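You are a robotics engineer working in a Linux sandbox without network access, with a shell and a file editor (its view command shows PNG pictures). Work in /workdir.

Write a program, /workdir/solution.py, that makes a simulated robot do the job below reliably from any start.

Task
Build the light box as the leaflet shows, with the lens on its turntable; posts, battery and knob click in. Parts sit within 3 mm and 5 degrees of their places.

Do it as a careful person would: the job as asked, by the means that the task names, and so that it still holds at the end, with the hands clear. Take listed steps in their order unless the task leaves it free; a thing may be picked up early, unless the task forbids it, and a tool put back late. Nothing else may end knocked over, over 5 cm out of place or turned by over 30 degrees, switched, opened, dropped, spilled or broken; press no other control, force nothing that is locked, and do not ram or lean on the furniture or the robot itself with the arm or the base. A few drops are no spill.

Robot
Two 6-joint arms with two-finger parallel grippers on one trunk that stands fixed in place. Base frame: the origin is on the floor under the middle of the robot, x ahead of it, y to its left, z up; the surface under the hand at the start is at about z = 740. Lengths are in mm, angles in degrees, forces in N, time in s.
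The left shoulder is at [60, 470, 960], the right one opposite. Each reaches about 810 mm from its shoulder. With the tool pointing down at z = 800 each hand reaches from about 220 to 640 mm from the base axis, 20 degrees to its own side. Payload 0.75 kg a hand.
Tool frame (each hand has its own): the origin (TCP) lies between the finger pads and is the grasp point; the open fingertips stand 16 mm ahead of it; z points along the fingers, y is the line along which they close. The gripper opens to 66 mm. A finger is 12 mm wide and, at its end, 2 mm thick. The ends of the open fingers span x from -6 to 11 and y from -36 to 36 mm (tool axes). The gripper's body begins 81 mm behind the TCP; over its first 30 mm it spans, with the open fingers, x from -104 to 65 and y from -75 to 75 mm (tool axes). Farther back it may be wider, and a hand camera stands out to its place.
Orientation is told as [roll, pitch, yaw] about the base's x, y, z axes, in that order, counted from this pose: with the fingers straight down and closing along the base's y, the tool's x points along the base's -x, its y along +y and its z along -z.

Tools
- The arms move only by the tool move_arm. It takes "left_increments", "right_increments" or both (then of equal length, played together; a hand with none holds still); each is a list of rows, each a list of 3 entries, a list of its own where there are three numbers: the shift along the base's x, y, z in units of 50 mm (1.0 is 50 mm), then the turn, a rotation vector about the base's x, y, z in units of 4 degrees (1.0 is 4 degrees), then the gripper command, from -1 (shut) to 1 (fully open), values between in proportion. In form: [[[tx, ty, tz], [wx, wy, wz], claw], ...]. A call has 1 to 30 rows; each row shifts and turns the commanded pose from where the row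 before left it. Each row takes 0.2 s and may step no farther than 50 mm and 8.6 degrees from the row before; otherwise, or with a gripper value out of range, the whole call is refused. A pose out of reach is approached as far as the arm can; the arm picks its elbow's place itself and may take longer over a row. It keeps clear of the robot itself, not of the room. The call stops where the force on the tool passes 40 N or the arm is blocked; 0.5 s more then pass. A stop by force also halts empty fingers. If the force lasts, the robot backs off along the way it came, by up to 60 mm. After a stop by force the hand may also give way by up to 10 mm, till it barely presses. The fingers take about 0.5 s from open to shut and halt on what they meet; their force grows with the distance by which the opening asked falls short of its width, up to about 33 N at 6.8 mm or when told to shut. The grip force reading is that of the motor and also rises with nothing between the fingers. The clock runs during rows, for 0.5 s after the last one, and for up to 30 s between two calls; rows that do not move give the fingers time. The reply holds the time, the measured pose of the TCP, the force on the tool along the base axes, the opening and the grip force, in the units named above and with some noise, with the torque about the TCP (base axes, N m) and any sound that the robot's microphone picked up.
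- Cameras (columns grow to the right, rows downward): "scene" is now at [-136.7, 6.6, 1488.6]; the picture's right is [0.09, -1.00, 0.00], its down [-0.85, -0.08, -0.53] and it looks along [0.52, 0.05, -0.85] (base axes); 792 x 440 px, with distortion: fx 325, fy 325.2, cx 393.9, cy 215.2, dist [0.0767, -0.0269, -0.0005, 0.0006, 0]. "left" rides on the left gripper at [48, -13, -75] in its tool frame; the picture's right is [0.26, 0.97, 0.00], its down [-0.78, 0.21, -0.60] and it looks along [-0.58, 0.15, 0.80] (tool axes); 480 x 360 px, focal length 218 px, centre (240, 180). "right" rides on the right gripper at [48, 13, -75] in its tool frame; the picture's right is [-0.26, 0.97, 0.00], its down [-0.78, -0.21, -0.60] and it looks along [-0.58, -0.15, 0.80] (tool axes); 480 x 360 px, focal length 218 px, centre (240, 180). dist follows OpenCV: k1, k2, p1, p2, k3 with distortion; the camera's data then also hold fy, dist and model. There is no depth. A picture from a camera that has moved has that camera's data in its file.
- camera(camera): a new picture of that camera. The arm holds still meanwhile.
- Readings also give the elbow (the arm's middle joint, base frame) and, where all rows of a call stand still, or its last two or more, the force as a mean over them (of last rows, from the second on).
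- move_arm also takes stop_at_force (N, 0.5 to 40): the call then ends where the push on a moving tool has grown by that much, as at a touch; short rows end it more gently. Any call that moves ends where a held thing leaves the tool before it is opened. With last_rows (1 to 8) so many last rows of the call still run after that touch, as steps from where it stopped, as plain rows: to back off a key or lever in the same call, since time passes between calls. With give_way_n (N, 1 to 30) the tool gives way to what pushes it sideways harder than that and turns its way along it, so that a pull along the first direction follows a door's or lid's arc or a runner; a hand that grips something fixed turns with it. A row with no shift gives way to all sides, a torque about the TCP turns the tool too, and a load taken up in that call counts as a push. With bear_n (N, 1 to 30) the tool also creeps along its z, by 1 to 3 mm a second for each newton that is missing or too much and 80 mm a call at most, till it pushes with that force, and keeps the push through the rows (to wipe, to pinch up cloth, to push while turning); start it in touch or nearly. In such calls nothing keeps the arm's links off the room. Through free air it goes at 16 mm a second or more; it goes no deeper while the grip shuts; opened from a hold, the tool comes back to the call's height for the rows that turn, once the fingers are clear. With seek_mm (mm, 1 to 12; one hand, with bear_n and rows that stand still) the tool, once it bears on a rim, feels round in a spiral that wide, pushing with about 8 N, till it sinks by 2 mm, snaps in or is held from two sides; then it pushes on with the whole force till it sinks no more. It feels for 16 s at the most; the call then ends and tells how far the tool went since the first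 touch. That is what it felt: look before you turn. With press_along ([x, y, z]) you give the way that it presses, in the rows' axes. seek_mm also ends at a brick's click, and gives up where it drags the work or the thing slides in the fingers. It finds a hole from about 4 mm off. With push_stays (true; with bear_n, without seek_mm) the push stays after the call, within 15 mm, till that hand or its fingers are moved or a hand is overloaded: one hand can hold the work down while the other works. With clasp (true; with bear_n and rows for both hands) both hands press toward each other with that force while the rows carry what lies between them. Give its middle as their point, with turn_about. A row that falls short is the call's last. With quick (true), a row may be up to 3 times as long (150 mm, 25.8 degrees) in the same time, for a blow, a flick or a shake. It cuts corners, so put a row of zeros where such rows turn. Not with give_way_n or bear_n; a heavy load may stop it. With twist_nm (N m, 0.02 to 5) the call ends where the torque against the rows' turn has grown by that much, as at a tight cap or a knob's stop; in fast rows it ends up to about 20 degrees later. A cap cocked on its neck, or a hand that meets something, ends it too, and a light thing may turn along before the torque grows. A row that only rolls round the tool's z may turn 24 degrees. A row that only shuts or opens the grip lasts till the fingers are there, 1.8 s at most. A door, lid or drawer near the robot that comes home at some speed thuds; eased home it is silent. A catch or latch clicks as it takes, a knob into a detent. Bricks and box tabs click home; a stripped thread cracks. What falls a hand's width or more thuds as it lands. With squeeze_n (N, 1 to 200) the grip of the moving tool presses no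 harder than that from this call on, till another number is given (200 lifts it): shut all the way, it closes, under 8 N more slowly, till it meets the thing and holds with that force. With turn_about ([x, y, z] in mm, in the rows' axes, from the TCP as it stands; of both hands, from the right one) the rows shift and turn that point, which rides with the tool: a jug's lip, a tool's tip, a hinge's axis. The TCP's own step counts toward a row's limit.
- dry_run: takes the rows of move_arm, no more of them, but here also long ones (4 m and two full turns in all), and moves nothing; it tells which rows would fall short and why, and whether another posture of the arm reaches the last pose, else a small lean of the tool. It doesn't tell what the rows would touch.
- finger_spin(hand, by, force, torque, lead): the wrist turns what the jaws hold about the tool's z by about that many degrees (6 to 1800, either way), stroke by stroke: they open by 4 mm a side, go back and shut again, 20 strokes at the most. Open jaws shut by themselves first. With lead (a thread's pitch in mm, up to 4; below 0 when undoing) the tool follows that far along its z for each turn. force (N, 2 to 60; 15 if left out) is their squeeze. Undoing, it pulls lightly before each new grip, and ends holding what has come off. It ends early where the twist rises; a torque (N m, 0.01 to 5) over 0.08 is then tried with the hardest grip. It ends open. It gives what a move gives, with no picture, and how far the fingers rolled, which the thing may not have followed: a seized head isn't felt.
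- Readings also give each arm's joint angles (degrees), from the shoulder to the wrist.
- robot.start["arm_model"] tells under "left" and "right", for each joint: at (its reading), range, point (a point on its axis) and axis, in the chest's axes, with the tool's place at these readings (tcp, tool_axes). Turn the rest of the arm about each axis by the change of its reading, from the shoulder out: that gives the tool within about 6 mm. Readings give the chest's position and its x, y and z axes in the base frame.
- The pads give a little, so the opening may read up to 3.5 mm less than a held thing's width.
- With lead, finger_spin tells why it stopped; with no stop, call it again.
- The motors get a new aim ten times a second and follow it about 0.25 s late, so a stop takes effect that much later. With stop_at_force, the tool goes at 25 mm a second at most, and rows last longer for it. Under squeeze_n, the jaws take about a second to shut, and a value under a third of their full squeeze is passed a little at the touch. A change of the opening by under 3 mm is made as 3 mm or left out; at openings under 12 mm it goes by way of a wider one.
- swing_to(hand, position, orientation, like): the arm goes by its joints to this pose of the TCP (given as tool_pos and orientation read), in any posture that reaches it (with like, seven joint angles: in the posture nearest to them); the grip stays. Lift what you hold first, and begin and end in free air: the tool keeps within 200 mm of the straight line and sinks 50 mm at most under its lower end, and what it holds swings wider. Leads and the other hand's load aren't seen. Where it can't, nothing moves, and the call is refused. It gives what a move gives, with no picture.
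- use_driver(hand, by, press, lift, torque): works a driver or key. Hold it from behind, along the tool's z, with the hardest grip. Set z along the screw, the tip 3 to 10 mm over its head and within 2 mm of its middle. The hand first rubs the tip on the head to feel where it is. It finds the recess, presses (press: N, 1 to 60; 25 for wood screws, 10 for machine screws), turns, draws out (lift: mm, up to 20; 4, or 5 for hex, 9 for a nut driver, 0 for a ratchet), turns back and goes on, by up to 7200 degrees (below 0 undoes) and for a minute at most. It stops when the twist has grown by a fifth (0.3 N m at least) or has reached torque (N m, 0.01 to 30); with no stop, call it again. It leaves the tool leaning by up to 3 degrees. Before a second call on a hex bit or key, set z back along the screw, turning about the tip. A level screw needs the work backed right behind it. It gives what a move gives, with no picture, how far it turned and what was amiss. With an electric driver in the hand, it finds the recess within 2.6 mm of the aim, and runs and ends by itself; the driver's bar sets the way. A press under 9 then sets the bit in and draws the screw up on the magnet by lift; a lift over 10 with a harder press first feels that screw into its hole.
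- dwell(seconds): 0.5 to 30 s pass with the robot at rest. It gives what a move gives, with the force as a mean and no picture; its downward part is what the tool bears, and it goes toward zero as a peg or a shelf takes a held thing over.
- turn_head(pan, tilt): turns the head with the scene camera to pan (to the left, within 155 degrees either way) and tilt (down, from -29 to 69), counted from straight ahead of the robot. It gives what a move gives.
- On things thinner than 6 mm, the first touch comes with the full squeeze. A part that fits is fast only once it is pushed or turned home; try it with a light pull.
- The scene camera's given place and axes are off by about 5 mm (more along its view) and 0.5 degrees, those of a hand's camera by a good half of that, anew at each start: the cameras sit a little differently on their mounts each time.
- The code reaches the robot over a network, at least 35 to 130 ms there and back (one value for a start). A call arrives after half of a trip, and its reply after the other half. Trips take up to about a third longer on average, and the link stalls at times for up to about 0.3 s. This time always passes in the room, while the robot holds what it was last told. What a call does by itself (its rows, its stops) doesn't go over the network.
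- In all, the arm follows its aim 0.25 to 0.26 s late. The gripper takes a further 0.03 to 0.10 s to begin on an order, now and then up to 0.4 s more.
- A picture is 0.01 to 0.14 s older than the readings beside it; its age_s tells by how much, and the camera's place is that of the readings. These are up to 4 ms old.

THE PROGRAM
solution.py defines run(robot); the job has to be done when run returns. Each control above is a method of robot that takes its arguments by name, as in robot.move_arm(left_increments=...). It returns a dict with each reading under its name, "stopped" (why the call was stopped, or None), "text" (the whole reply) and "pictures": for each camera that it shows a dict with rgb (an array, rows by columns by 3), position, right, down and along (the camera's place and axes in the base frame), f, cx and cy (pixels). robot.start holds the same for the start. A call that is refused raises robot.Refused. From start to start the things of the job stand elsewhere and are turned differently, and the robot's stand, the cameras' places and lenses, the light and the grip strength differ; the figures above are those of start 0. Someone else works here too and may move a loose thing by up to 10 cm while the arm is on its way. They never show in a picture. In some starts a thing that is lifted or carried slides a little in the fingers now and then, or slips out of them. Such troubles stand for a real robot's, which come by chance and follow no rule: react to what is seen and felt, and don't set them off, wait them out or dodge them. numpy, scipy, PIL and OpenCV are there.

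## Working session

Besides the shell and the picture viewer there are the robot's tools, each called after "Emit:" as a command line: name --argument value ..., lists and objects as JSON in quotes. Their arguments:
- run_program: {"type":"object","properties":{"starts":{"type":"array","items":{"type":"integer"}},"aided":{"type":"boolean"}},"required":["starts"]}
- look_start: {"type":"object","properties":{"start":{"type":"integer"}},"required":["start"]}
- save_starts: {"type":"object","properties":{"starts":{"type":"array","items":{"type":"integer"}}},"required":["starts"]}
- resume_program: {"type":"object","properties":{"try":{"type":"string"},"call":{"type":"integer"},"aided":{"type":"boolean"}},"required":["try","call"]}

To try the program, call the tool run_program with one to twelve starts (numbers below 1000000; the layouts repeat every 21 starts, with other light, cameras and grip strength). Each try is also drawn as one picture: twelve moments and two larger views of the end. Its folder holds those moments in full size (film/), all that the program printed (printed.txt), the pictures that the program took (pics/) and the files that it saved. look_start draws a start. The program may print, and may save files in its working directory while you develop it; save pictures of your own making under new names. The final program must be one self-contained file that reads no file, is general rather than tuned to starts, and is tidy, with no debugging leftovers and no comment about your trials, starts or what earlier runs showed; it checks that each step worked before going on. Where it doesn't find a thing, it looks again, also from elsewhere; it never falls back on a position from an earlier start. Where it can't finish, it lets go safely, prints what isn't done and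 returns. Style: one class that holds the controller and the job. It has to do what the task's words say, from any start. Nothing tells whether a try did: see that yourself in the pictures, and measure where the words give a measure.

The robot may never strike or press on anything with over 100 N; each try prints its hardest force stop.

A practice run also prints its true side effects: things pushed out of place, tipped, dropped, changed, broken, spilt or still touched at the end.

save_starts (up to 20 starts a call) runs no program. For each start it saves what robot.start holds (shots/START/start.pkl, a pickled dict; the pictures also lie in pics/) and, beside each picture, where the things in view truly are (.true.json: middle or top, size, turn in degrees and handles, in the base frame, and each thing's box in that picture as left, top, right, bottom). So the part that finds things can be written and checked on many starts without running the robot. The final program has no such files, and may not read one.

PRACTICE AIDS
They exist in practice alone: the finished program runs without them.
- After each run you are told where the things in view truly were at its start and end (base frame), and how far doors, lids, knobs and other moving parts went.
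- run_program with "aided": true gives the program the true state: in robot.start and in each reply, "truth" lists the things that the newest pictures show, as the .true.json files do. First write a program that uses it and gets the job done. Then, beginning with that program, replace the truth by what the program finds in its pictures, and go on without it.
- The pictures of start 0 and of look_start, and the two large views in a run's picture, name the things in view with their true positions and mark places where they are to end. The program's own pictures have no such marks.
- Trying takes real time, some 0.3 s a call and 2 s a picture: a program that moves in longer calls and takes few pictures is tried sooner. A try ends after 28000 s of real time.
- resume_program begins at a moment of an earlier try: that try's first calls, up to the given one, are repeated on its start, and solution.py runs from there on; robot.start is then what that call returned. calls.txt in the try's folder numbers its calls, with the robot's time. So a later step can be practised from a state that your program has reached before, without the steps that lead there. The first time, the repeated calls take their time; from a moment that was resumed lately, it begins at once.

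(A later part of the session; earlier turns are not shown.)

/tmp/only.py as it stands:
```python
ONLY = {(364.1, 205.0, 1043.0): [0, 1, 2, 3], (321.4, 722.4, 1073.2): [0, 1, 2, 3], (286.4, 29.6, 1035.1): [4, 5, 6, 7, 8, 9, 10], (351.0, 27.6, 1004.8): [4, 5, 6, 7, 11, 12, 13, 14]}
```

```bash
cd /workdir; cat src/5_*.py src/6_*.py
```

```text
    # ------------------------------------------------------------ planning

    def room(self, but=None):
        placed = [(self.world(body), body.solids) for body in self.parts + [self.deck] if body is not but]
        leaflet = [] if self.table is None else [(self.table @ LEAFLET[0], LEAFLET[1])]
        return arrange(placed + leaflet + [(frame(), SURROUNDINGS)])

    def solve(self, arm, T):
        return joints_for(arm.side, T @ inv(arm.flange.T @ arm.tool.T))

    def tool_at(self, arm, q):
        return links(arm.side, q)[-1] @ arm.flange.T @ arm.tool.T

    def hand_at(self, arm, T, gap):
        return put(T, arm.hand[:, :3] + (np.asarray(gap)[..., None] / 2 * arm.hand[:, 4])[..., None] * Y)

    def balls(self, arm, q, gap):
        """Centres and radii of the balls that fill hand and arm."""
        _, shoulder, elbow, _, wrist, flange = links(arm.side, q)
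        shoulder, elbow, wrist = (T[..., None, :3, 3] for T in (shoulder, elbow, wrist))
        fore = wrist + (elbow - wrist) * np.linspace(0.15, 1, 6)[:, None]
        upper = elbow + (shoulder - elbow) * np.array([[0.2], [0.4]])
        hand = self.hand_at(arm, flange @ arm.flange.T @ arm.tool.T, gap)
        return np.concatenate([hand, fore, upper], -2), np.r_[arm.hand[:, 3], [42] * 5, [52] * 3]

    def clearance(self, arm, q, gap, room, load=None, others=None):
        """The least gap between an arm, with a load, and the room or other balls."""
        centres, radii = self.balls(arm, q, gap)
        if load is not None:
            carried = put(self.tool_at(arm, q) @ load.T, load.kind.balls[:, :3])
            centres, radii = np.concatenate([centres, carried], -2), np.r_[radii, load.kind.balls[:, 3]]
        gaps = (distance(centres, room) - radii).min(-1)
        return gaps if others is None else np.minimum(gaps, apart(centres, radii, others[:, :3], others[:, 3]) - 10)

    def route(self, arm, goal, margin):
        """Joint postures that lead to a goal clear of everything, or None."""
        room, others = self.room(arm.load), self.blockers(arm)
        ends = np.array([self.posture(arm), goal])
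        spare = self.clearance(arm, ends, arm.gap, room, arm.load, others) - 1.5

        def free(q):
            needed = np.minimum(margin, (spare + 0.12 * norm((q[:, None] - ends) * LEVERS)).min(1))
            return self.clearance(arm, q, arm.gap, room, arm.load, others) >= needed

        def linked(a, b):
            between = np.linspace(a, b, 3 + int(norm((b - a) * LEVERS) / 15))
            return free(between[2::4]).all() and free(between).all()

        if spare[1] < -4:
            return None
        if linked(*ends):
            return ends
        share = np.clip(self.random.uniform(-0.2, 1.2, (500, 1)), 0, 1)
        scatter = self.random.normal(size=(500, 6)) * [12, 14, 14, 16, 16, 12] + [0, -14, 0, 0, 0, 0]
        vias = ends[0] + share * (ends[1] - ends[0]) + scatter * self.random.uniform(0.05, 1.2, (500, 1))**1.5
        vias = vias[np.isfinite(strain(vias))]
        vias = vias[free(vias)]
        lengths = norm((vias[:, None] - ends) * LEVERS)
        firsts, lasts = [], []
        for via in vias[np.argsort(lengths.sum(1))[:140]]:
            first, last = linked(ends[0], via), linked(via, ends[1])
            if first and last:
                return np.array([ends[0], via, ends[1]])
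            pairs = [(via, b) for b in lasts[-4:] if first] + [(a, via) for a in firsts[-4:] if last]
            for a, b in pairs:
                if linked(a, b):
                    return np.array([ends[0], a, b, ends[1]])
            firsts += [via] * bool(first)
            lasts += [via] * bool(last)
        return None

    def reach_cost(self, arm, tools, rise, leeway=0):
        """Strain of gripping or letting go at tool frames, with the way in along the fingers and the way up."""
        q = self.solve(arm, np.stack([tools, tools @ shift(z=-STAND_OFF), shift(z=rise) @ tools]))
        return np.where(np.abs(q - q[0]).max((0, -1)) < 50, strain(q, leeway).max(0), np.inf)

    def crowding(self, arm, tools, widths, rise, room, leeway=0):
        """Cost of how near the same moves come to other things."""
        stops = [(tools @ shift(z=-back), opening(widths)) for back in (0, 12, 28, STAND_OFF)]
        stops += [(shift(z=up) @ tools, widths) for up in (rise / 2, rise)]
        gaps, alive = np.full(len(tools), 30.0), np.arange(len(tools))
        for T, gap in stops:
            gaps[alive] = np.minimum(gaps[alive], leeway + self.clearance(arm, self.solve(arm, T[alive]), gap[alive], room))
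            alive = np.flatnonzero(gaps > 0)
        return np.where(gaps > 0, 5 / (np.abs(gaps) + 1.5), np.inf)

    def access(self, arm, sort, T, grips, widths, rise, room, leeway=0):
        """For each grip on a part at T, the least cost among the part's like turns and the tool frame for it."""
        tools = each(T @ sort.turns, grips).reshape(len(sort.turns), len(grips), 4, 4)
        costs = self.reach_cost(arm, tools, rise, leeway)
        costs += norm((self.solve(arm, tools) - [40, 10, 70, 0, 70, 0]) * [0, 0, 0, 1, 0, 1]) / 150
        open_ = np.isfinite(costs)
        costs[open_] += self.crowding(arm, tools[open_], np.broadcast_to(widths, costs.shape)[open_], rise, room, leeway)
        return costs.min(0), tools[costs.argmin(0), np.arange(len(grips))]

    def final_grips(self, part, place):
        """For each arm, the cost of building the part in with each grip."""
        sort, room = part.kind, self.room(part)
        goal = self.world(self.deck) @ place
        return [sort.costs + self.access(arm, sort, goal, sort.grips, sort.widths, sort.entry + 14, room)[0]
                for arm in self.arms]

    def plan_set_down(self, arm, part, grip, width, finals):
        """Where to put a part down so that a hand can take it with a final grip."""
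        sort, room, deck = part.kind, self.room(part), self.world(self.deck)
        spots = np.vstack([grid([-72, -36, 0, 36, 72], [-72, -36, 0, 36, 72]), grid([-115, -70], [-200, -260, -320])])
        lying = each(spin(Z, np.arange(0, 360, 15)), np.array([
            shift(z=-put(rest, skin(sort.solids))[:, 2].min()) @ shift(*-put(rest, [sort.middle])[0, :2]) @ rest
            for rest in sort.rests]))
        poses = deck @ each(frame(np.c_[spots, ground(spots)]), lying)
        above = distance(put(shift(z=40) @ poses, sort.balls[:, :3]), room)
        beside = distance(put(shift(z=14) @ poses, sort.balls[:, :3]), room)
        costs = self.reach_cost(arm, poses @ grip, 30)
        open_ = np.flatnonzero(np.isfinite(costs) & ((np.minimum(above, beside) - sort.balls[:, 3]).min(1) > 9))
        costs = costs[open_] + self.crowding(arm, poses[open_] @ grip, np.full(len(open_), width), 30, room)
        keep = np.argsort(costs + self.random.uniform(0, 1, len(costs)))[:min(150, np.isfinite(costs).sum())]
        poses, costs, plans = poses[open_][keep], costs[keep], []
        for taker, final in zip(self.arms, finals):
            good = np.argsort(final)[:min(24, np.isfinite(final).sum())]
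            grips = each(sort.turns[::1 + len(sort.turns) // 13], sort.grips[good])
            if len(grips) and len(poses):
                which = np.resize(good, len(grips))
                tools = each(poses, grips)
                totals = (costs[:, None] + final[which]).ravel() + self.reach_cost(taker, tools, sort.rise)
                widths = np.resize(sort.widths[which], len(tools))
                best, cost = cheapest(totals, lambda k: self.crowding(taker, tools[k], widths[k], sort.rise, room))
                if best is not None:
                    plans.append(Record(cost=cost, pose=poses[best // len(grips)], taker=None))
        return min(plans, key=lambda plan: plan.cost, default=None)

    def plan_hand_over(self, arm, part, grip, width, finals):
        """How to hold a part out so that the other hand can take it with a final grip."""
        sort, taker, room = part.kind, self.other(arm), self.room(part)
        final = finals[taker is self.arms[1]]
        good = np.argsort(final)[:min(60, np.isfinite(final).sum())]
        grips = each(sort.turns[::1 + len(sort.turns) // 13], sort.grips[good])
        which, radii = np.resize(good, len(grips)), arm.hand[:, 3]
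        gaps = np.full(len(grips), 30.0)
        for leaving, coming in ((0, 0), (25, 0), (0, 25)):
            giving = self.hand_at(arm, grip @ shift(z=-leaving), opening(width))
            taking = self.hand_at(taker, grips @ shift(z=-coming), opening(sort.widths[which]))
            gaps = np.minimum(gaps, apart(taking, radii, giving, radii))
        grips, which, gaps = grips[gaps > 4], which[gaps > 4], gaps[gaps > 4]
        if not len(grips):
            return None
        turns = pointing(*grid(np.arange(-120, 121, 20), np.arange(0, 106, 15), [-90, -45, 0, 45, 90, 180]).T)
        poses = turns @ inv(frame(axes=grip[:3, :3])) @ frame(-sort.middle)
        poses = each(frame(grid([330, 410], [-140, -70, 0, 70, 140], [1030, 1080])), poses)
        costs = self.reach_cost(arm, poses @ grip, 0) + 1.5 * (1 - poses[:, 2, 2]) + (poses[:, 2, 3] - 900) / 150
        keep = np.argsort(costs + self.random.uniform(0, 1.5, len(costs)))[:min(400, np.isfinite(costs).sum())]
        poses, tools = poses[keep], each(poses[keep], grips)
        totals = (costs[keep, None] + final[which] + 15 / gaps).ravel() + self.reach_cost(taker, tools, 0)
        load = Record(T=inv(grip), kind=sort)

        def crowded(k):
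            giving, taking = self.solve(arm, poses[k // len(grips)] @ grip), self.solve(taker, tools[k] @ shift(z=-20))
            gap = np.minimum(self.clearance(arm, giving, WIDEST, room, load), self.clearance(taker, taking, WIDEST, room))
            (a, a_radii), (b, b_radii) = self.balls(arm, giving, width), self.balls(taker, taking, width)
            return np.where((gap > 25) & (apart(a[:, -12:], a_radii[-12:], b, b_radii) > 20)
                            & (apart(a, a_radii, b[:, -12:], b_radii[-12:]) > 20), 0, np.inf)

        best, cost = cheapest(totals, crowded)
        if best is None:
            return None
        return Record(cost=cost, pose=poses[best // len(grips)], taker=taker, grip=grips[best % len(grips)],
                      width=sort.widths[which[best % len(grips)]])

    def plan_change(self, arm, part, grip, width, finals):
        """The best way from a grip to a final one."""
        plan = self.plan_set_down(arm, part, grip, width, finals) if part.kind.set_down else None
        return plan or self.plan_hand_over(arm, part, grip, width, finals)

    def plan_pick(self, part, finals, direct_only=False):
        """The arm and grip with which to take up a resting part."""
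        sort, room, T = part.kind, self.room(part), self.world(part)
        costs, tools = (np.concatenate(column) for column in zip(*[
            self.access(arm, sort, T, sort.grips, sort.widths, sort.rise, room) for arm in self.arms]))

        def pick(k, cost):
            return Record(cost=cost, part=part, arm=self.arms[k // len(sort.grips)], grip=inv(T) @ tools[k],
                          width=sort.widths[k % len(sort.grips)])

        direct = costs + np.concatenate(finals)
        plans = [pick(direct.argmin(), direct.min())] if np.isfinite(direct.min()) else []
        if direct.min() > 9 and not direct_only:
            costs = costs + np.tile(sort.costs, 2)
            for k in np.argsort(costs + self.random.uniform(0, 2, len(costs)))[:min(30, np.isfinite(costs).sum())]:
                plan = pick(k, costs[k] + 3)
                change = self.plan_change(plan.arm, part, plan.grip, plan.width, finals)
                if change:
                    plan.cost += change.cost
                    plans.append(plan)
                if len(plans) > 3:
                    break
        return min(plans, key=lambda plan: plan.cost, default=None)

    def plan_fetch(self, sort, place):
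        parts = self.loose(sort)
        finals = self.final_grips(parts[0], place)
        plans = [plan for part in parts if (plan := self.plan_pick(part, finals, direct_only=True))]
        if min((plan.cost for plan in plans), default=np.inf) > 9:
            plans += [plan for part in parts[:2] if (plan := self.plan_pick(part, finals))]
        return min(plans, key=lambda plan: plan.cost, default=None)

    def plan_board(self, sort, place, cost):
        """Where the deck should stand for a step to cost much less than now, or None."""
        deck, best = self.deck.T, None
        x, y = self.table[:2, 3]
        nearest = max(NEAREST_DECK, x - 210 - place[0, 3] + 12)
        for goal in grid(np.unique(np.maximum([nearest, nearest + 40], NEAREST_DECK)), [y, y + 35]):
            self.deck.T = frame(np.r_[goal, deck[2, 3]], deck[:3, :3])
            plan = self.plan_fetch(sort, place)
            if plan and plan.cost + 3 + abs(goal[1] - y) / 35 < cost and norm(goal - deck[:2, 3]) > 20:
                best, cost = goal, plan.cost + 3 + abs(goal[1] - y) / 35
        self.deck.T = deck
        return best

    def plan_drag(self, way):
        """The arm and tool frame with which fingertips on the deck slide the board along a way without turning it."""
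        points = grid([-85, -65], np.arange(-75, 76, 15), [0])
        lever = np.abs(np.cross(put(self.deck.T, points) - put(self.deck.T, [BOARD_MIDDLE]), unit(way))[:, 2])
        choices = grid(np.arange(-90, 91, 15), np.arange(0, 61, 10), [-45, 0, 45])
        tools = each(frame(put(self.deck.T, points)), pointing(*choices.T) @ frame(-TIP))
        base = (lever[:, None] / 20 + (choices[:, 1] / 30)**2 + np.abs(choices[:, 2]) / 45).ravel()
        room, plans = self.room(), []
        for arm in self.arms:
            costs = base + self.reach_cost(arm, tools, 30) + self.reach_cost(arm, frame(1.1 * way) @ tools, 30)
            best, cost = cheapest(costs, lambda k: self.crowding(arm, shift(z=12) @ tools[k], np.zeros(len(k)), 20, room))
            plans += [] if best is None else [(cost, arm, tools[best])]
        if not plans:
            raise RuntimeError("no hand reaches the deck to slide the board")
        return min(plans, key=lambda plan: plan[0])[1:]

    def viewpoint(self, arm, points, others=None, unlike=(), nearest=130, margin=20):
        """A posture from which an arm's camera sees points well, if possible from another side than before."""
        middle = points.mean(0)
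        ray = camera_mount(arm.side)[:3, :3] @ unit([0, -0.2, 1])
        aimed = frame(axes=Rotation.align_vectors([Z], [ray])[0].as_matrix())
        choices = grid(np.array([1, 1.3, 1.7, 2.3, 3.1]) * nearest, np.arange(-150, 151, 15), [15, 30, 45, 60, 72],
                       [-90, -60, -30, 0, 30, 60, 90, 180])
        looks = pointing(*choices[:, 1:].T)
        tools = frame(middle) @ looks @ shift(z=-choices[:, 0]) @ aimed @ frame(-arm.camera.T[:3, 3])
        q = self.solve(arm, tools)
        costs = 0.3 * strain(q) + 3 * np.log(choices[:, 0]) + ((choices[:, 2] - 45) / 35)**2
        costs += norm((q - self.posture(arm)) * LEVERS) / 900
        for direction in unlike:
            costs += 3 * np.maximum(looks[:, :3, 2] @ direction, 0)**8
        room, others = self.room(), self.blockers(arm) if others is None else others
        view = Record(arm=Record(gap=WIDEST), camera=arm.camera, dist=None, focal=218, centre=(240, 180),
                      free=np.pad(np.ones((330, 450), np.float32), 15))
        self.mask_fingers(view)

        def unseen(k):
            clear = self.clearance(arm, q[k], WIDEST, room, None, others) > margin
            eyes, shares = tools[k[clear]] @ arm.camera.T, np.zeros(len(k))
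            shown = sample(view.free, project(view, put(inv(eyes), points))) > 0.99
            shares[clear] = (shown & ~hidden(eyes[:, None, :3, 3], points, room, others)).mean(1)
            return np.where(shares > 0, -4 * np.log(shares + 0.01), np.inf)

        best, cost = cheapest(costs, unseen, 128, 40)
        return None if best is None else Record(q=q[best], cost=cost, along=unit(middle - put(tools[best], [arm.camera.T[:3, 3]])[0]))

    # ------------------------------------------------------------ moving

    def send(self, arm, orders):
        """Plays joint orders as rows. Gives the reason for a stop, if any."""
        q = [arm.order]
        for order in orders:
            q += list(np.linspace(q[-1], order, 2 + int(strides(arm.side, np.array([q[-1], order]))[0] / 0.9))[1:])
        for at in range(0, len(q) - 1, 30):
            some = np.array(q[at:at + 31])
            poses = links(arm.side, some - sag(some))[-1]
            shifts, turns = np.diff(poses[:, :3, 3], axis=0), untwist(poses[1:] @ inv(poses[:-1]))[:, 3:]
            rows = [[(by / 50).tolist(), (turn / 4).tolist(), arm.claw] for by, turn in zip(shifts, turns)]
            reply = self.robot.move_arm(**{arm.name + "_increments": rows})
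            before, arm.order = arm.read, some[-1]
            self.take_readings(reply)
            self.wander(arm, norm((arm.read - before) * LEVERS))
            self.clicks += "click" in str(reply.get("sound") or "")
            if reply["stopped"]:
                self.rest(arm)
                return reply["stopped"]
        return None

    def rest(self, arm):
        """Takes the posture that the arm has come to as the one that it was told."""
        arm.aim, arm.order = arm.read.copy(), arm.read.copy()

    def wander(self, arm, way):
        """The farther a hand goes, the less its present error tells about the next."""
        kept = np.exp(-(way / 250)**1.5)
        arm.tool.T = twist(kept * untwist(arm.tool.T))
        self.cov[arm.tool.at] *= kept
        self.cov[:, arm.tool.at] *= kept
        self.doubt(arm.tool, np.sqrt(1 - kept**2) * np.array(DRIFT))

    def follow(self, arm, postures, trust=1.0):
        """Moves through postures, leading each joint by its slack. `trust` is the share of the miss at the end
        that is laid to the arm's own errors and not to chance or to a touch."""
        aims = np.vstack([arm.aim, paced(arm.side, np.vstack([arm.aim, postures - arm.offset]))])
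        steps, lead, orders = np.diff(aims, axis=0), np.clip(arm.order - arm.aim, -slack(arm.aim), slack(arm.aim)), []
        for aim, step in zip(aims, np.vstack([steps[:1], steps])):
            lead = np.where(np.abs(step * LEVERS) > 0.08, np.sign(step) * slack(aim), lead)
            orders.append(aim + lead)
        arm.aim = aims[-1]
        stopped = self.send(arm, np.array(orders + orders[-1:]))
        if stopped:
            raise RuntimeError(f"the {arm.name} arm was stopped: {stopped}")
        miss = trust * (arm.read - arm.aim)
        arm.aim, arm.order = arm.aim + miss, arm.order + miss

    def aimed(self, arm):
        return self.tool_at(arm, arm.aim + arm.offset)

    def straight(self, arm, T):
        """Postures on the straight line from where the tool is aimed to T."""
        start = self.aimed(arm)
        step = untwist(inv(start) @ T)
        q = self.solve(arm, start @ twist(np.linspace(0, 1, 2 + int(norm(step) / 10))[1:, None] * step))
        if not np.isfinite(strain(q, 4)).all() or np.abs(q[-1] - arm.aim).max() > 90:
            raise RuntimeError(f"the {arm.name} arm can't go straight there")
        return q

    def slide(self, arm, T, trust=1.0):
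        """Goes straight to T. Gives by how much the tool fell short, in the base frame."""
        self.follow(arm, self.straight(arm, T), trust)
        return T[:3, 3] - self.world(arm.tool)[:3, 3]

    def settle(self, arm, T, heading, points, within):
        """Arrives at T along a heading, again till points of the tool lie within a distance of their lines."""
        for again in range(4):
            if again:
                self.slide(arm, frame(-5 * heading) @ T, 0)
            self.slide(arm, T, 0.6)
            if norm(np.cross(put(self.world(arm.tool), points) - put(T, points), heading)).max() < within:
                return

    def pushing(self, arm, q, point, force):
        """How far the orders must lie beyond a posture for the hand to push so at a point."""
        give = force @ joint_steps(arm.side, q, frame(point))[:3] / RAD / 1000 / STIFFNESS
        return give + np.clip(12 * give, -slack(q), slack(q))

    def bear_down(self, arm, T, force):
        """Pushes the load straight down, the tool being at T."""
        q, foot = self.solve(arm, T), put(T @ arm.load.T, arm.load.kind.feet).mean(0)
        stopped = self.send(arm, [q - arm.offset + self.pushing(arm, q, foot, -force * Z)] * 3)
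        arm.aim = arm.read
        return stopped

    def set_gap(self, arm, gap):
        claw = float(2 * gap / WIDEST - 1)
        if claw != arm.claw:
            arm.claw = claw
            self.send(arm, arm.order[None])

    def travel(self, arm, goal):
        """Goes round everything to a posture; the other arm makes way where it must."""
        other = self.other(arm)
        path = self.route(arm, goal, 22)
        if path is None and other.load is None and not self.parked(other):
            self.park(other)
            path = self.route(arm, goal, 22)
        for margin in (12, 5):
            path = self.route(arm, goal, margin) if path is None else path
        if path is None:
            raise RuntimeError(f"no free way for the {arm.name} arm")
        self.follow(arm, path[1:])

    def parked(self, arm):
        return np.abs(self.posture(arm) - PARKED).max() < 5

    def park(self, *arms):
        for arm in arms:
            if not self.parked(arm):
                path = next((path for margin in (22, 12, 5, 0) if (path := self.route(arm, PARKED, margin)) is not None), None)
                if path is None:
                    raise RuntimeError(f"the {arm.name} arm can't get clear")
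                self.follow(arm, path[1:])

    def sweep(self, arm, tools):
        """The balls of an arm at tool frames that it is about to go to."""
        centres, radii = self.balls(arm, self.solve(arm, np.array(tools)), WIDEST)
        return np.c_[centres.reshape(-1, 3), np.tile(radii, len(tools))]

    def make_way(self, arm, tools):
        other = self.other(arm)
        if self.clearance(other, self.posture(other), other.gap, self.room(), None, self.sweep(arm, tools)) < 8:
            self.park(other)
```

```bash
cd /workdir; cat src/7_*.py
```

```text
    # ------------------------------------------------------------ finding

    def survey(self):
        """Finds the deck and the parts, and learns the errors of arms and cameras."""
        for arm in self.arms:
            self.follow(arm, PARKED[None])
        self.find_deck()
        for sort, T in RACKED:
            self.new_part(sort, T, [1, 0.7, 0.7, 0.7, 0.7, 2 if sort is POST else 0.5], racked=True)
        self.take_stock()
        for arm in self.arms:
            self.calibrate(arm)
            self.park(arm)

    def find_deck(self):
        poses = each(frame(grid(np.arange(340, 660, 6), np.arange(-300, 240, 6), [DECK_HEIGHT])), spin(Z, [-6, -3, 0, 3, 6]))
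        border = rim(-110, 110, -110, 110, 0, step=30)
        for pan, tilt in ((0, 45), (10, 52), (-10, 40)):
            self.robot.turn_head(pan=pan, tilt=tilt)
            view = self.take_picture()
            brightness = cv2.GaussianBlur(view.image.mean(2), (0, 0), 1)
            inside, outside = (sample(brightness, project(view, put(inv(self.head.T) @ poses, border[:, :3] + by * border[:, 9:12])))
                               for by in (-7, 7))
            self.deck.T = poses[(np.clip(inside - outside, -20, 14) + inside / 25).mean(1).argmax()]
            self.doubt(self.deck, [8, 8, 1.5, 0.05, 0.05, 2], anew=True)
            if self.fit(view, self.deck, 0.6):
                self.table = self.deck.T
                return
        raise RuntimeError("the deck is not to be seen")

    def calibrate(self, arm):
        """Looks at the deck and the fingers from several sides."""
        sides, good = [], 0
        for nearest in (230, 200, 170, 170, 200, 230):
            spot = self.viewpoint(arm, put(self.deck.T, DECK_EDGES[::6, :3] + Z), unlike=sides, nearest=nearest, margin=50)
            self.travel(arm, spot.q)
            sides.append(spot.along)
            view = self.take_picture(arm)
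            self.fit(view, arm.tool)
            self.mask_fingers(view)
            good += self.fit(view, self.deck, 0.6) > 0
            if good == 3:
                return
        raise RuntimeError(f"the {arm.name} camera doesn't see the deck")

    def loose(self, sort):
        return [part for part in self.parts if part.kind is sort and part.place is None]

    def missing(self, sort):
        return sum(other is sort for other, _ in STEPS) - sum(part.kind is sort for part in self.parts)

    def forget(self, part):
        self.parts = [other for other in self.parts if other is not part]

    def spot(self, view, sort, spots=WORK_AREA):
        """Adds a part of a sort where a view shows one."""
        T, merit = self.detect(view, sort, spots)
        if merit < 0.3:
            return None
        T, uneven = settled(sort, T)
        part = self.new_part(sort, T, FIXED)
        self.doubt_rest(part, 4, 8, uneven)
        return part

    def doubt_rest(self, part, far, turn, uneven):
        tilt = 7 if uneven else 0.3
        about = inv(part.T) @ frame(put(part.T, [part.kind.middle])[0])
        lean = tilt * min(1, 40 / part.solids[0, 3:5].max())
        self.doubt(part, [far, far, 3 if uneven else 0.4, lean, lean, turn if len(part.kind.turns) < 9 else 0.1], about, anew=True)

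    def take_stock(self):
        """Looks over the whole table with the head."""
        self.park(*[arm for arm in self.arms if arm.load is None])
        view = self.look()
        for sort in (LENS, BAR, BATTERY, KNOB, RAIL, TURNTABLE):
            for _ in range(self.missing(sort)):
                self.spot(view, sort)

    def inspect(self, points, *bodies, arms=None, **wishes):
        """Has a free hand look at points from the best place for it."""
        spots = [(spot, arm) for arm in arms or self.arms
                 if arm.load is None and (spot := self.viewpoint(arm, points, **wishes))]
        if not spots:
            raise RuntimeError("no hand can get a view")
        spot, arm = min(spots, key=lambda pair: pair[0].cost)
        self.travel(arm, spot.q)
        view = self.look(arm, *bodies)
        view.along = spot.along
        return view

    def outline(self, part):
        points = skin(part.solids[:1] + [0, 0, 0, 1.5, 1.5, 0, 0], 12)
        points = put(self.world(part), points[self.random.permutation(len(points))[:60]])
        return points[distance(points, self.room()) > -0.5] + 1.5 * Z

    def search(self, sort):
        """Looks for a missing part with the head, then from near by."""
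        self.take_stock()
        for x, y in SEARCH_PLACES:
            if self.loose(sort):
                return
            patch = grid(x + np.arange(-60, 61, 30), y + np.arange(-60, 61, 30), [0])
            patch[:, 2] = ground(patch) + 10
            view = self.inspect(put(self.deck.T, patch), nearest=170)
            self.spot(view, sort, WORK_AREA[norm(WORK_AREA - [x, y]) < 220])
        if not self.loose(sort):
            raise RuntimeError(f"the {sort.name} is not to be found")

    def examine(self, part):
        """Measures a loose part from near by, from up to three sides."""
        sort, sides = part.kind, []
        for _ in range(3):
            was = part.T[:2, 3] + (part.T[:3, :3] @ sort.middle)[:2]
            view = self.inspect(self.outline(part), unlike=sides, nearest=110 + part.solids[0, 3:6].max() / 2)
            sides.append(view.along)
            self.forget(part)
            again = self.spot(view, sort, was + grid(*[np.arange(-24, 25, 1.5)] * 2))
            again = again or self.spot(view, sort, was + grid(*[np.arange(-120, 121, 3)] * 2))
            if again is None:
                raise RuntimeError(f"the {sort.name} is not where it was")
            part = again
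            if self.fit(view, part):
                if sort is BATTERY:
                    self.turn_battery(view, part)
                    self.fit(view, part)
                part.sure = True
                return
        self.forget(part)
        raise RuntimeError(f"the {sort.name} can't be made out")

    # ------------------------------------------------------------ handling

    def holds(self, arm):
        return arm.load is not None and (arm.width < 5 or arm.gap > arm.width - 4.5)

    def grasp(self, arm, part, grip, width):
        """Closes a hand on a resting or held part."""
        def tool(back):
            return self.world(part) @ grip @ shift(z=-back)

        if part.parent is self.deck:
            self.make_way(arm, [tool(0), tool(STAND_OFF), shift(z=part.kind.rise) @ tool(0)])
        self.set_gap(arm, opening(width))
        self.travel(arm, self.solve(arm, tool(STAND_OFF)))
        if not self.look(arm, part).met[0]:
            part.sure = False
            raise RuntimeError(f"the {part.name} is not where it was")
        heading = tool(0)[:3, 2]
        self.settle(arm, tool(24), heading, [PAD], (opening(width) - width) / 4)
        short = self.slide(arm, tool(0), trust=0)
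        if short @ heading > 3.5:
            self.slide(arm, tool(STAND_OFF))
            part.sure = False
            raise RuntimeError(f"the fingers met something on their way to the {part.name}")
        self.set_gap(arm, 0)
        if not width - 4.5 < arm.gap < width + 2:
            self.let_go(arm, width)
            part.sure = False
            raise RuntimeError(f"the fingers did not close on the {part.name}")
        about = self.world(arm.tool) @ frame(PAD)
        seat = untwist(inv(about) @ self.world(part) @ grip @ frame(PAD)) * [1, 0, 1, 0, 1, 0]
        part.parent, part.T = arm.tool, frame(PAD) @ twist(seat) @ frame(-PAD) @ inv(grip)
        self.hang(part, arm.tool, [1.2, 0.3, 1.2, 0.6, 2, 0.6], about)
        arm.load, arm.width = part, width

    def let_go(self, arm, width):
        """Opens a hand and draws it back along its fingers."""
        self.send(arm, arm.read[None])
        self.rest(arm)
        self.set_gap(arm, opening(width))
        arm.load = None
        self.slide(arm, self.aimed(arm) @ shift(z=-STAND_OFF))

    def put_down(self, arm, spread):
        part = arm.load
        self.hang(part, self.deck, spread, frame(self.world(part)[:3, 3]))
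        self.let_go(arm, arm.width)

    def check_load(self, arm):
        """Measures how the load sits in the fingers."""
        part = arm.load
        self.doubt(part, SLIDE, inv(part.T) @ frame(PAD))
        return self.holds(arm) and self.look(arm, part).met[0]

    def pick(self, plan):
        arm, part = plan.arm, plan.part
        self.grasp(arm, part, plan.grip, plan.width)
        self.slide(arm, shift(z=part.kind.rise) @ self.aimed(arm))
        self.check_load(arm)

    def hand_over(self, arm, plan):
        part = arm.load
        self.travel(arm, self.solve(arm, plan.pose @ inv(part.T)))
        self.check_load(arm)
        self.grasp(plan.taker, part, plan.grip, plan.width)
        self.let_go(arm, arm.width)
        self.check_load(plan.taker)

    def set_down(self, arm, plan):
        part = arm.load
        self.make_way(arm, [shift(z=up) @ plan.pose @ inv(part.T) @ shift(z=-back) for up, back in ((30, 0), (0, STAND_OFF))])
        self.travel(arm, self.solve(arm, shift(z=30) @ plan.pose @ inv(part.T)))
        self.check_load(arm)
        self.slide(arm, shift(z=8) @ plan.pose @ inv(part.T))
        self.slide(arm, shift(z=-1.5) @ plan.pose @ inv(part.T), trust=0)
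        self.put_down(arm, [2, 2, 1, 2, 2, 3])
        part.sure = bool(self.look(arm, part).met[0])

    def fetch(self, sort, place):
        """Takes up the handiest loose part of a sort, bringing the board nearer if none can be had."""
        if not self.loose(sort):
            self.search(sort)
        for part in self.loose(sort):
            if not part.sure:
                self.examine(part)
        plan = self.plan_fetch(sort, place)
        if plan is None or plan.cost > 11:
            move = self.plan_board(sort, place, np.inf if plan is None else plan.cost)
            if move is not None:
                self.move_board(move)
                return self.fetch(sort, place)
        if plan is None:
            raise RuntimeError(f"the {sort.name} is out of reach")
        self.pick(plan)

    def move_board(self, goal):
        """Slides the work board over the table, fingertips pressed on the deck, till the deck's middle is at a goal."""
        for force in (16, 22, 28, 28):
            way = np.r_[goal - self.deck.T[:2, 3], 0]
            if norm(way) < 8:
                return
            arm, T = self.plan_drag(way)
            self.make_way(arm, [T, frame(way) @ T])
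            self.set_gap(arm, 0)
            self.travel(arm, self.solve(arm, shift(z=30) @ T))
            self.slide(arm, T, trust=0)
            tips = frame(np.linspace(0, 1 + 6 / norm(way), 2 + int(norm(way) / 5))[:, None] * way) @ T
            orders = [q - arm.offset + self.pushing(arm, q, put(tip, [TIP])[0], -force * Z + drag * unit(way))
                      for q, tip, drag in zip(self.solve(arm, tips), tips, np.minimum(3 * np.arange(len(tips)), 9))]
            self.send(arm, np.array([(arm.order + orders[0]) / 2] + orders))
            self.send(arm, arm.read[None])
            self.rest(arm)
            self.deck.T = frame((self.world(arm.tool) - T)[:3, 3] * [0.9, 0.9, 0]) @ self.deck.T
            self.doubt(self.deck, [5 + norm(way) / 6, 5 + norm(way) / 12, 0.1, 0.02, 0.02, 2])
            self.slide(arm, shift(z=30) @ self.aimed(arm))
            for part in self.parts:
                if part.place is None and not part.racked:
                    self.forget(part)
            self.take_stock()

    # ------------------------------------------------------------ building in

    def watch(self, arm, tools, sides):
        """Has the other hand look at where a load is about to go in."""
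        part = arm.load
        posts = [other for other in self.parts if other.kind is POST and other.place is not None]
        view = self.inspect(put(self.world(part), part.kind.sights), *posts, part, arms=[self.other(arm)],
                            others=self.sweep(arm, tools), unlike=sides, nearest=part.kind.nearest)
        sides.append(view.along)
        return view.met[-1]

    def lower(self, arm, place, tool):
        """Takes a load down into its place, pushing where it sticks. Tells whether it went all the way."""
        def height():
            return (inv(self.deck.T @ place) @ self.world(arm.load))[2, 3]

        sort, force = arm.load.kind, 0
        while (before := height()) > (4 if sort.clicks else 2):
            if force:
                self.bear_down(arm, tool(before), force)
                going = height() < before - 1.2
            else:
                goal = max(before - np.clip(sort.entry - before, 4.5, 40), 0)
                self.slide(arm, tool(goal), 0)
                going = height() < goal + 1.5 + (before - goal) / 15
                arm.aim = arm.read
            force = 0 if going else force + 6
            if force > 18:
                return False
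        return True

    def press(self, arm, tool):
        """Pushes a load that is nearly home, harder each time, till it clicks."""
        clicks = self.clicks
        for force in (12, 20, 28, 36):
            if self.bear_down(arm, tool, force) or self.clicks > clicks:
                break
        self.doubt(self.deck, [1, 1, 0.01, 0.01, 0.01, 0.2])

    def insert(self, arm, place, grip):
        part, sort = arm.load, arm.load.kind
        turn = min(sort.turns, key=lambda turn: norm(untwist(inv(self.deck.T @ place @ turn @ inv(part.T)) @ grip)))

        def tool(height):
            return shift(z=height) @ self.deck.T @ place @ turn @ inv(part.T)

        hover = sort.entry + 14
        tools = [tool(hover), tool(0), tool(0) @ shift(z=-STAND_OFF)]
        self.make_way(arm, tools)
        self.travel(arm, self.solve(arm, tool(hover)))
        self.check_load(arm)
        sides = [unit(self.world(part)[:3, 3] - self.world(arm.camera)[:3, 3])]
        for attempt in range(8):
            for views in range(3):
                if self.uncertainty(part) > sort.play / 4 or views == attempt % 2 == 0:
                    self.watch(arm, tools, sides)
            self.slide(arm, tool(sort.entry + 9), 0.8)
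            self.look(self.other(arm), part)
            self.settle(arm, tool(sort.entry + 3.5), -Z, put(part.T, sort.feet), sort.play / 2)
            if self.lower(arm, place, tool):
                break
            self.slide(arm, tool(hover), 0.5)
            self.doubt(self.deck, [0.7, 0.7, 0.01, 0.01, 0.01, 0.15])
            self.check_load(arm)
            self.look(self.other(arm), part)
        else:
            raise RuntimeError(f"the {sort.name} does not go in")
        if sort.clicks:
            self.press(arm, tool(1))
        else:
            self.slide(arm, tool(-1.5), 0)
        self.put_down(arm, [1.5, 1.5, 1.5, 1, 1, 1.5])
        self.look(self.other(arm), part)
        self.look(arm, part)
        part.place = place
        if not self.seated(part):
            part.place = None
            raise RuntimeError(f"the {sort.name} is not home")
        if sort.clicks:
            part.T = place @ turn
            self.doubt(part, [0.2, 0.2, 0.2, 0.1, 0.1, 0.3], anew=True)

    def seated(self, part):
        sort = part.kind
        errors = untwist(frame(-sort.middle) @ inv(part.place @ sort.turns) @ part.T @ frame(sort.middle))
        error = errors[norm(errors[:, 3:]).argmin()]
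        angle = norm(error[3:5] if len(sort.turns) > 9 else error[3:])
        return norm(error[:3]) < 2.3 and angle < 3.5 and (error[2] < 1.2 or not sort.clicks)

    def build_in(self, sort, place):
        if not any(arm.load for arm in self.arms):
            self.fetch(sort, place)
        for _ in range(4):
            arm = next(arm for arm in self.arms if arm.load)
            part, grip = arm.load, inv(arm.load.T)
            cost, tool = self.access(arm, sort, self.deck.T @ place, grip[None], arm.width, sort.entry + 14,
                                     self.room(part), leeway=2)
            if cost[0] < 12:
                return self.insert(arm, place, tool[0])
            plan = self.plan_change(arm, part, grip, arm.width, self.final_grips(part, place))
            if plan is None:
                raise RuntimeError(f"no way to take the {sort.name} as it must go in")
            if plan.taker:
                self.hand_over(arm, plan)
            else:
                self.set_down(arm, plan)
                self.fetch(sort, place)

    def recover(self):
        """Gets the hands clear after trouble and drops what is no longer known."""
        for arm in self.arms:
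            self.rest(arm)
            if arm.load and not self.holds(arm):
                self.forget(arm.load)
                arm.load = None

    def build(self):
        self.survey()
        for sort, place in STEPS:
            self.step(sort, place)
        self.park(*self.arms)

    def step(self, sort, place):
        for attempt in range(4):
            try:
                return self.build_in(sort, place)
            except RuntimeError as trouble:
                print(trouble)
                self.recover()
        raise RuntimeError("given up")


def run(robot):
    LightBoxBuilder(robot).build()
```

```bash
cd /workdir; cat build.sh lg.sh dev/devlog.py dev/only.py dev/ed.py dev/dv.py; ls dev runs
```

```text
#!/bin/bash
# build.sh            -> final;  build.sh dev [stop_at] [state.pkl]
cd /workdir; cat src/*.py > solution.py
if [ "$1" = dev ]; then cat dev/devlog.py >> solution.py; echo "STOP_AT = ${2:-99}" >> solution.py
  if [ -n "$3" ]; then n=$(basename $3 .pkl); n=${n##*_}; echo "RESUME = (int('$n'), '$(base64 -w0 $3)')" >> solution.py; echo resume at call $n; fi
fi
[ -n "$EXTRA" ] && cat $EXTRA >> solution.py
python3 -c "import runpy; runpy.run_path('solution.py')" && wc -l solution.py
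#!/bin/bash
# lg.sh run from to [egrep -v pattern] : compact log
awk -v a=$2 -v b=$3 '$1>=a && $1<=b' runs/$1/out.txt | grep -vE "${4:-^$}" | sed -E 's/ +/ /g; s/^ //; s/ sd\[[^]]*\]//; s/-0\.0\b/0/g; s/\b0\.0\b/0/g; s/right/R/g; s/left/L/g; s/ gap [0-9.]+ / /' | cut -c1-${W:-150}


# ======== DEV ========
import sys, pickle, io, time, os, base64, zlib, traceback
KINDS = dict(TURNTABLE=TURNTABLE, LENS=LENS, KNOB=KNOB, BATTERY=BATTERY, POST=POST, BACKDROP=BACKDROP, DIFFUSER=DIFFUSER, RAIL=RAIL, BAR=BAR)
SHARED = dict(KINDS, DE=DECK_EDGES, DS=DECK_SOLIDS)
for _k, _v in KINDS.items(): SHARED[_k + 'e'] = _v.edges; SHARED[_k + 's'] = _v.solids
for _i, (_s, _p) in enumerate(STEPS): SHARED['place%d' % _i] = _p
def dump_state(b):
    ids = {id(v): k for k, v in SHARED.items()}
    f = io.BytesIO(); p = pickle.Pickler(f); p.persistent_id = lambda o: ids.get(id(o))
    p.dump({k: v for k, v in vars(b).items() if k != 'robot'}); return zlib.compress(f.getvalue(), 1)
def load_state(b, data):
    u = pickle.Unpickler(io.BytesIO(zlib.decompress(data))); u.persistent_load = SHARED.get; vars(b).update(u.load())
def fm(v, n=1): return '[' + ' '.join('%.*f' % (n, x) for x in np.ravel(v)) + ']'
TRUE_NAMES = {'turntable': 'turntable', 'lens': 'red ringed lens', 'knob': 'dimmer knob', 'battery': 'lamp battery', 'post': 'grooved post', 'backdrop': 'backdrop panel', 'diffuser': 'diffuser panel', 'rail': 'top rail', 'light bar': 'light bar'}
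class Spy:
    def __init__(s, r, n=0): s.r, s.n, s.start, s.t, s.truth, s.Refused = r, n, r.start, 0, None, r.Refused
    def __getattr__(s, name):
        def call(**k):
            out = getattr(s.r, name)(**k); s.n += 1; s.t = out.get('t', s.t); s.last = out
            if name == 'camera': s.truth = out.get('truth')
            else: s.reply = out
            if out.get('stopped') or out.get('sound'): log('!! stopped:', out.get('stopped'), 'sound:', out.get('sound'))
            new = set(out) - SEEN - set(s.start); SEEN.update(new)
            if new: log('new keys', new, [out[k] for k in new if k not in ('truth', 'pictures', 'text')])
            return out
        return call
SEEN = set(); OUT = None; SPY = None; DEPTH = [0]
def log(*a):
    if OUT: print('%4d %5.0f' % (SPY.n, SPY.t), ' ' * DEPTH[0], *a, file=OUT, flush=True)
    else: print(*a)
_fit_edges = fit_edges; LAST = {}
def fit_edges(view, T, edges, tint, cov, step):
    out = _fit_edges(view, T, edges, tint, cov, step); LAST.update(T=T, edges=edges, cov=cov, out=out); return out
def overlay(view):
    im = cv2.resize((255 * (np.clip(view.image, 0, 255) / 255)**0.7).astype(np.uint8)[..., ::-1], None, fx=2, fy=2, interpolation=cv2.INTER_CUBIC)
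    im = np.ascontiguousarray(im)
    edge = cv2.morphologyEx(cv2.resize(view.free, None, fx=2, fy=2, interpolation=cv2.INTER_NEAREST), cv2.MORPH_GRADIENT, np.ones((2, 2))) > 0
    im[edge] = (255, 120, 0)
    for pix, col in getattr(view, 'dots', []):
        for p in pix: cv2.circle(im, tuple(np.round((p + .5) * 2 - .5).astype(int).tolist()), 1, col, -1)
    return im[::-1, ::-1] if view.arm else im
class Dev(LightBoxBuilder):
    def take_picture(s, arm=None):
        view = super().take_picture(arm); view.n = s.robot.n; view.dots = []
        if OUT: open('st/%03d.pkl' % view.n, 'wb').write(dump_state(s))
        return view
    def fit(s, view, body, *a):
        LAST.clear(); met = super().fit(view, body, *a)
        if LAST:
            step, after, m = LAST['out']; e = LAST['edges']; chi = step @ np.linalg.solve(LAST['cov'], step)
            view.dots.append((project(view, put(LAST['T'] @ twist(step), e[:, :3])), (0, 255, 0) if met else (0, 0, 255)))
            if OUT: cv2.imwrite('ov/%03d.jpg' % view.n, overlay(view))
            t = ''
            if s.robot.truth and body.name in TRUE_NAMES:
                c = put(s.world(body), [body.kind.middle])[0]; T = [x for x in s.robot.truth if x['name'] == TRUE_NAMES[body.name]]
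                if T: x = min(T, key=lambda x: norm(x['centre'] - c)); t = 'err' + fm(c - x['centre']) + ' tilt%s' % x.get('tilt')
            log('fit', view.camera.name, body.name, 'n%d met%.2f%s chi%.0f' % (len(e), m, '' if met else ' REJECT', chi), fm(step), 'sd' + fm(np.sqrt(np.diag(after)), 2), t)
        elif body is not s.deck: log('fit', view.camera.name, body.name, 'unseen')
        return met
    def detect(s, view, sort, spots):
        T, m = super().detect(view, sort, spots)
        log('detect', sort.name, '%.2f' % m, '' if T is None else fm(put(T, [sort.middle])) + ' yaw%.0f' % (np.arctan2(T[1, 0], T[0, 0]) / RAD)); return T, m
    def slide(s, arm, T, trust=1.0):
        e = super().slide(arm, T, trust); r = s.robot.reply
        log('slide', arm.name, fm(T[:3, 3]), 'short', fm(e), 'F', fm(r[arm.name + '_contact_force'], 0), 'gap', arm.gap, s.where(arm)); return e
    def settle(s, arm, T, heading, points, within):
        n = s.robot.n; super().settle(arm, T, heading, points, within)
        log('settle', arm.name, s.robot.n - n, 'err', fm(put(s.world(arm.tool), points) - put(T, points), 2), fm(untwist(inv(T) @ s.world(arm.tool))[3:], 2))
    def where(s, arm):
        if not arm.load: return ''
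        return 'feet' + fm(put(inv(s.deck.T) @ s.world(arm.load), arm.load.kind.feet))
    def travel(s, arm, goal):
        super().travel(arm, goal); log('travel', arm.name, fm(goal, 0), 'err', fm(s.world(arm.tool)[:3, 3] - s.tool_at(arm, goal)[:3, 3]))
    def set_gap(s, arm, gap):
        n = s.robot.n; super().set_gap(arm, gap)
        if s.robot.n > n: log('gap', arm.name, gap, '->', arm.gap)
    def bear_down(s, arm, T, force):
        out = super().bear_down(arm, T, force); r = s.robot.reply
        log('bear', force, s.where(arm), 'F', fm(r[arm.name + '_contact_force'], 0), 'gap', arm.gap)
        pickle.dump((arm.side, arm.order, arm.read, r[arm.name + '_contact_force'], r[arm.name + '_torque']), open('bear.pkl', 'ab')); return out
    def uncertainty(s, part):
        u = super().uncertainty(part)
        if getattr(s, 'told', None) != u: log('uncertainty %.2f' % u)
        s.told = u; return u
    def turn_battery(s, view, part):
        T = part.T; super().turn_battery(view, part); log('battery turn', fm(untwist(inv(T) @ part.T)[3:], 0), 'top yaw %.0f' % (np.arctan2(part.T[1, 2], part.T[0, 2]) / RAD), [x['yaw'] for x in s.robot.truth or [] if 'batt' in x['name']])
    def seated(s, part):
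        sort = part.kind; E = untwist(frame(-sort.middle) @ inv(part.place @ sort.turns) @ part.T @ frame(sort.middle)); ok = super().seated(part)
        log('SEATED' if ok else 'NOT SEATED', part.name, fm(E[norm(E[:, 3:]).argmin()])); return ok
    def survey(s):
        if RESUME: return
        super().survey()
        for a in s.arms: log('calib', a.name, fm(a.offset), fm(untwist(a.flange.T)), fm(untwist(inv(camera_mount(a.side)) @ a.camera.T), 2))
        log('deck', fm(untwist(s.deck.T)))
    def step(s, sort, place):
        if any(p.place is place for p in s.parts): return
        k = [p is place for _, p in STEPS].index(True)
        if k >= STOP_AT: raise SystemExit
        if k not in ONLY.get(tuple(s.robot.start['left_tool_pos']), [k]): return
        log('=====', k, sort.name, 'deck', fm(untwist(s.deck.T))); open('st/step%02d_%03d.pkl' % (k, s.robot.n), 'wb').write(dump_state(s))
        return super().step(sort, place)
def traced(name):
    f = getattr(Dev, name)
    def g(s, *a, **k):
        d = []
        for x in a:
            if isinstance(x, Record):
                d.append(getattr(x, 'name', ''))
                if hasattr(x, 'cost'): d.append('cost%.1f' % x.cost)
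                if hasattr(x, 'grip'): d.append('pad' + fm(put(x.grip, [PAD]), 0) + ' way' + fm(x.grip[:3, 2], 2))
            elif name == 'move_board': d.append(fm(x))
        log('>', name, *d); DEPTH[0] += 1
        try: return f(s, *a, **k)
        except RuntimeError as e:
            if not hasattr(e, 'told'): e.told = 1; log('## TROUBLE', e)
            raise
        finally: DEPTH[0] -= 1
    setattr(Dev, name, g)
for _n in 'calibrate take_stock search examine pick hand_over set_down move_board insert watch park recover wiggle'.split():
    if hasattr(Dev, _n): traced(_n)
RESUME = None; STOP_AT = 99; ONLY = {}
def run(robot):
    global OUT, SPY
    os.makedirs('st', exist_ok=True); os.makedirs('ov', exist_ok=True)
    OUT = open('out.txt', 'w'); SPY = Spy(robot); b = Dev(SPY)
    if RESUME: SPY.n = RESUME[0]; load_state(b, base64.b64decode(RESUME[1]))
    try: b.build()
    except SystemExit: pass
    except Exception: log(traceback.format_exc()); print('EXC', traceback.format_exc()[-200:])
    log('END'); open('st/end_%03d.pkl' % SPY.n, 'wb').write(dump_state(b))
# only.py start=steps ... -> /tmp/only.py
import sys,pickle
d={tuple(pickle.load(open(f'/workdir/shots/{a.split("=")[0]}/start.pkl','rb'))['left_tool_pos']):[int(c,16) for c in a.split('=')[1]] for a in sys.argv[1:]}
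open('/tmp/only.py','w').write('ONLY = %r\n'%d)
def sub(p,*pairs):
    p='/workdir/src/'+[f for f in __import__('os').listdir('/workdir/src') if f.startswith(str(p))][0] if isinstance(p,int) else p
    s=open(p).read()
    for a,b in pairs:
        if isinstance(a,tuple):
            assert s.count(a[0])==1,(p,a,s.count(a[0])); i=s.index(a[0]); j=s.index(a[1],i+1) if a[1] else len(s); s=s[:i]+b+s[j:]
        else:
            assert s.count(a)==1,(p,a,s.count(a)); s=s.replace(a,b)
    open(p,'w').write(s)
# offline: source + dev logger in this namespace
import sys,glob,pickle,json,time,numpy as np
sys.path.insert(0,'/workdir/dev')
exec(compile(''.join(open(f).read() for f in sorted(glob.glob('/workdir/src/*.py')))+open('/workdir/dev/devlog.py').read(),'all','exec'))
from lay import DECK
def picture(run,n):
    ns=sorted(int(f.split('/')[-1][:-4]) for f in glob.glob(f'/workdir/runs/{run}/st/[0-9]*.pkl')); fs=sorted(glob.glob(f'/workdir/runs/{run}/pics/*.png'),key=lambda f:int(f.split('/')[-1].split('_')[0]))
    f=fs[ns.index(n)-len(ns)]; d=json.load(open(f[:-4]+'.json')); d['rgb']=cv2.imread(f)[...,::-1]; return f.split('_')[-1][:-4],d
def replay(run,n):
    """belief just after picture n was taken, and the view"""
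    c,d=picture(run,n); st=pickle.load(open('/workdir/shots/0/start.pkl','rb'))
    b=Dev(Record(start=st,camera=lambda camera:dict(pictures={c:d}),n=n,truth=None))
    load_state(b,open(f'/workdir/runs/{run}/st/{n:03d}.pkl','rb').read())
    return b,b.take_picture({a.name:a for a in b.arms}.get(c))
dev:
an1.py
an2.py
an3.py
an4.py
an5.py
an6.py
an7.py
base.py
core0.py
crop.py
crop2.py
det.py
devlog.py
dump.py
dv.py
e1.py
e2.py
e3.py
e4.py
ed.py
eng.py
find.py
lay.py
m1.py
m2.py
m3.py
m4.py
m5.py
mock.py
model.py
only.py
ortho.py
plan1.py
plan2.py
plan3.py
plan4.py
t1.py
t2.py
t3.py
t4.py
t5.py
t6.py
x1.py
x2.py
x3.py

runs:
002_start1
004_start0
005_start0
005_start2
005_start8
006_start0
006_start21
007_start0
008_start0
009_start0
009_start7
010_start0
010_start3
010_start7
011_start0
012_start0
013_start0
013_start12
013_start17
013_start7
```

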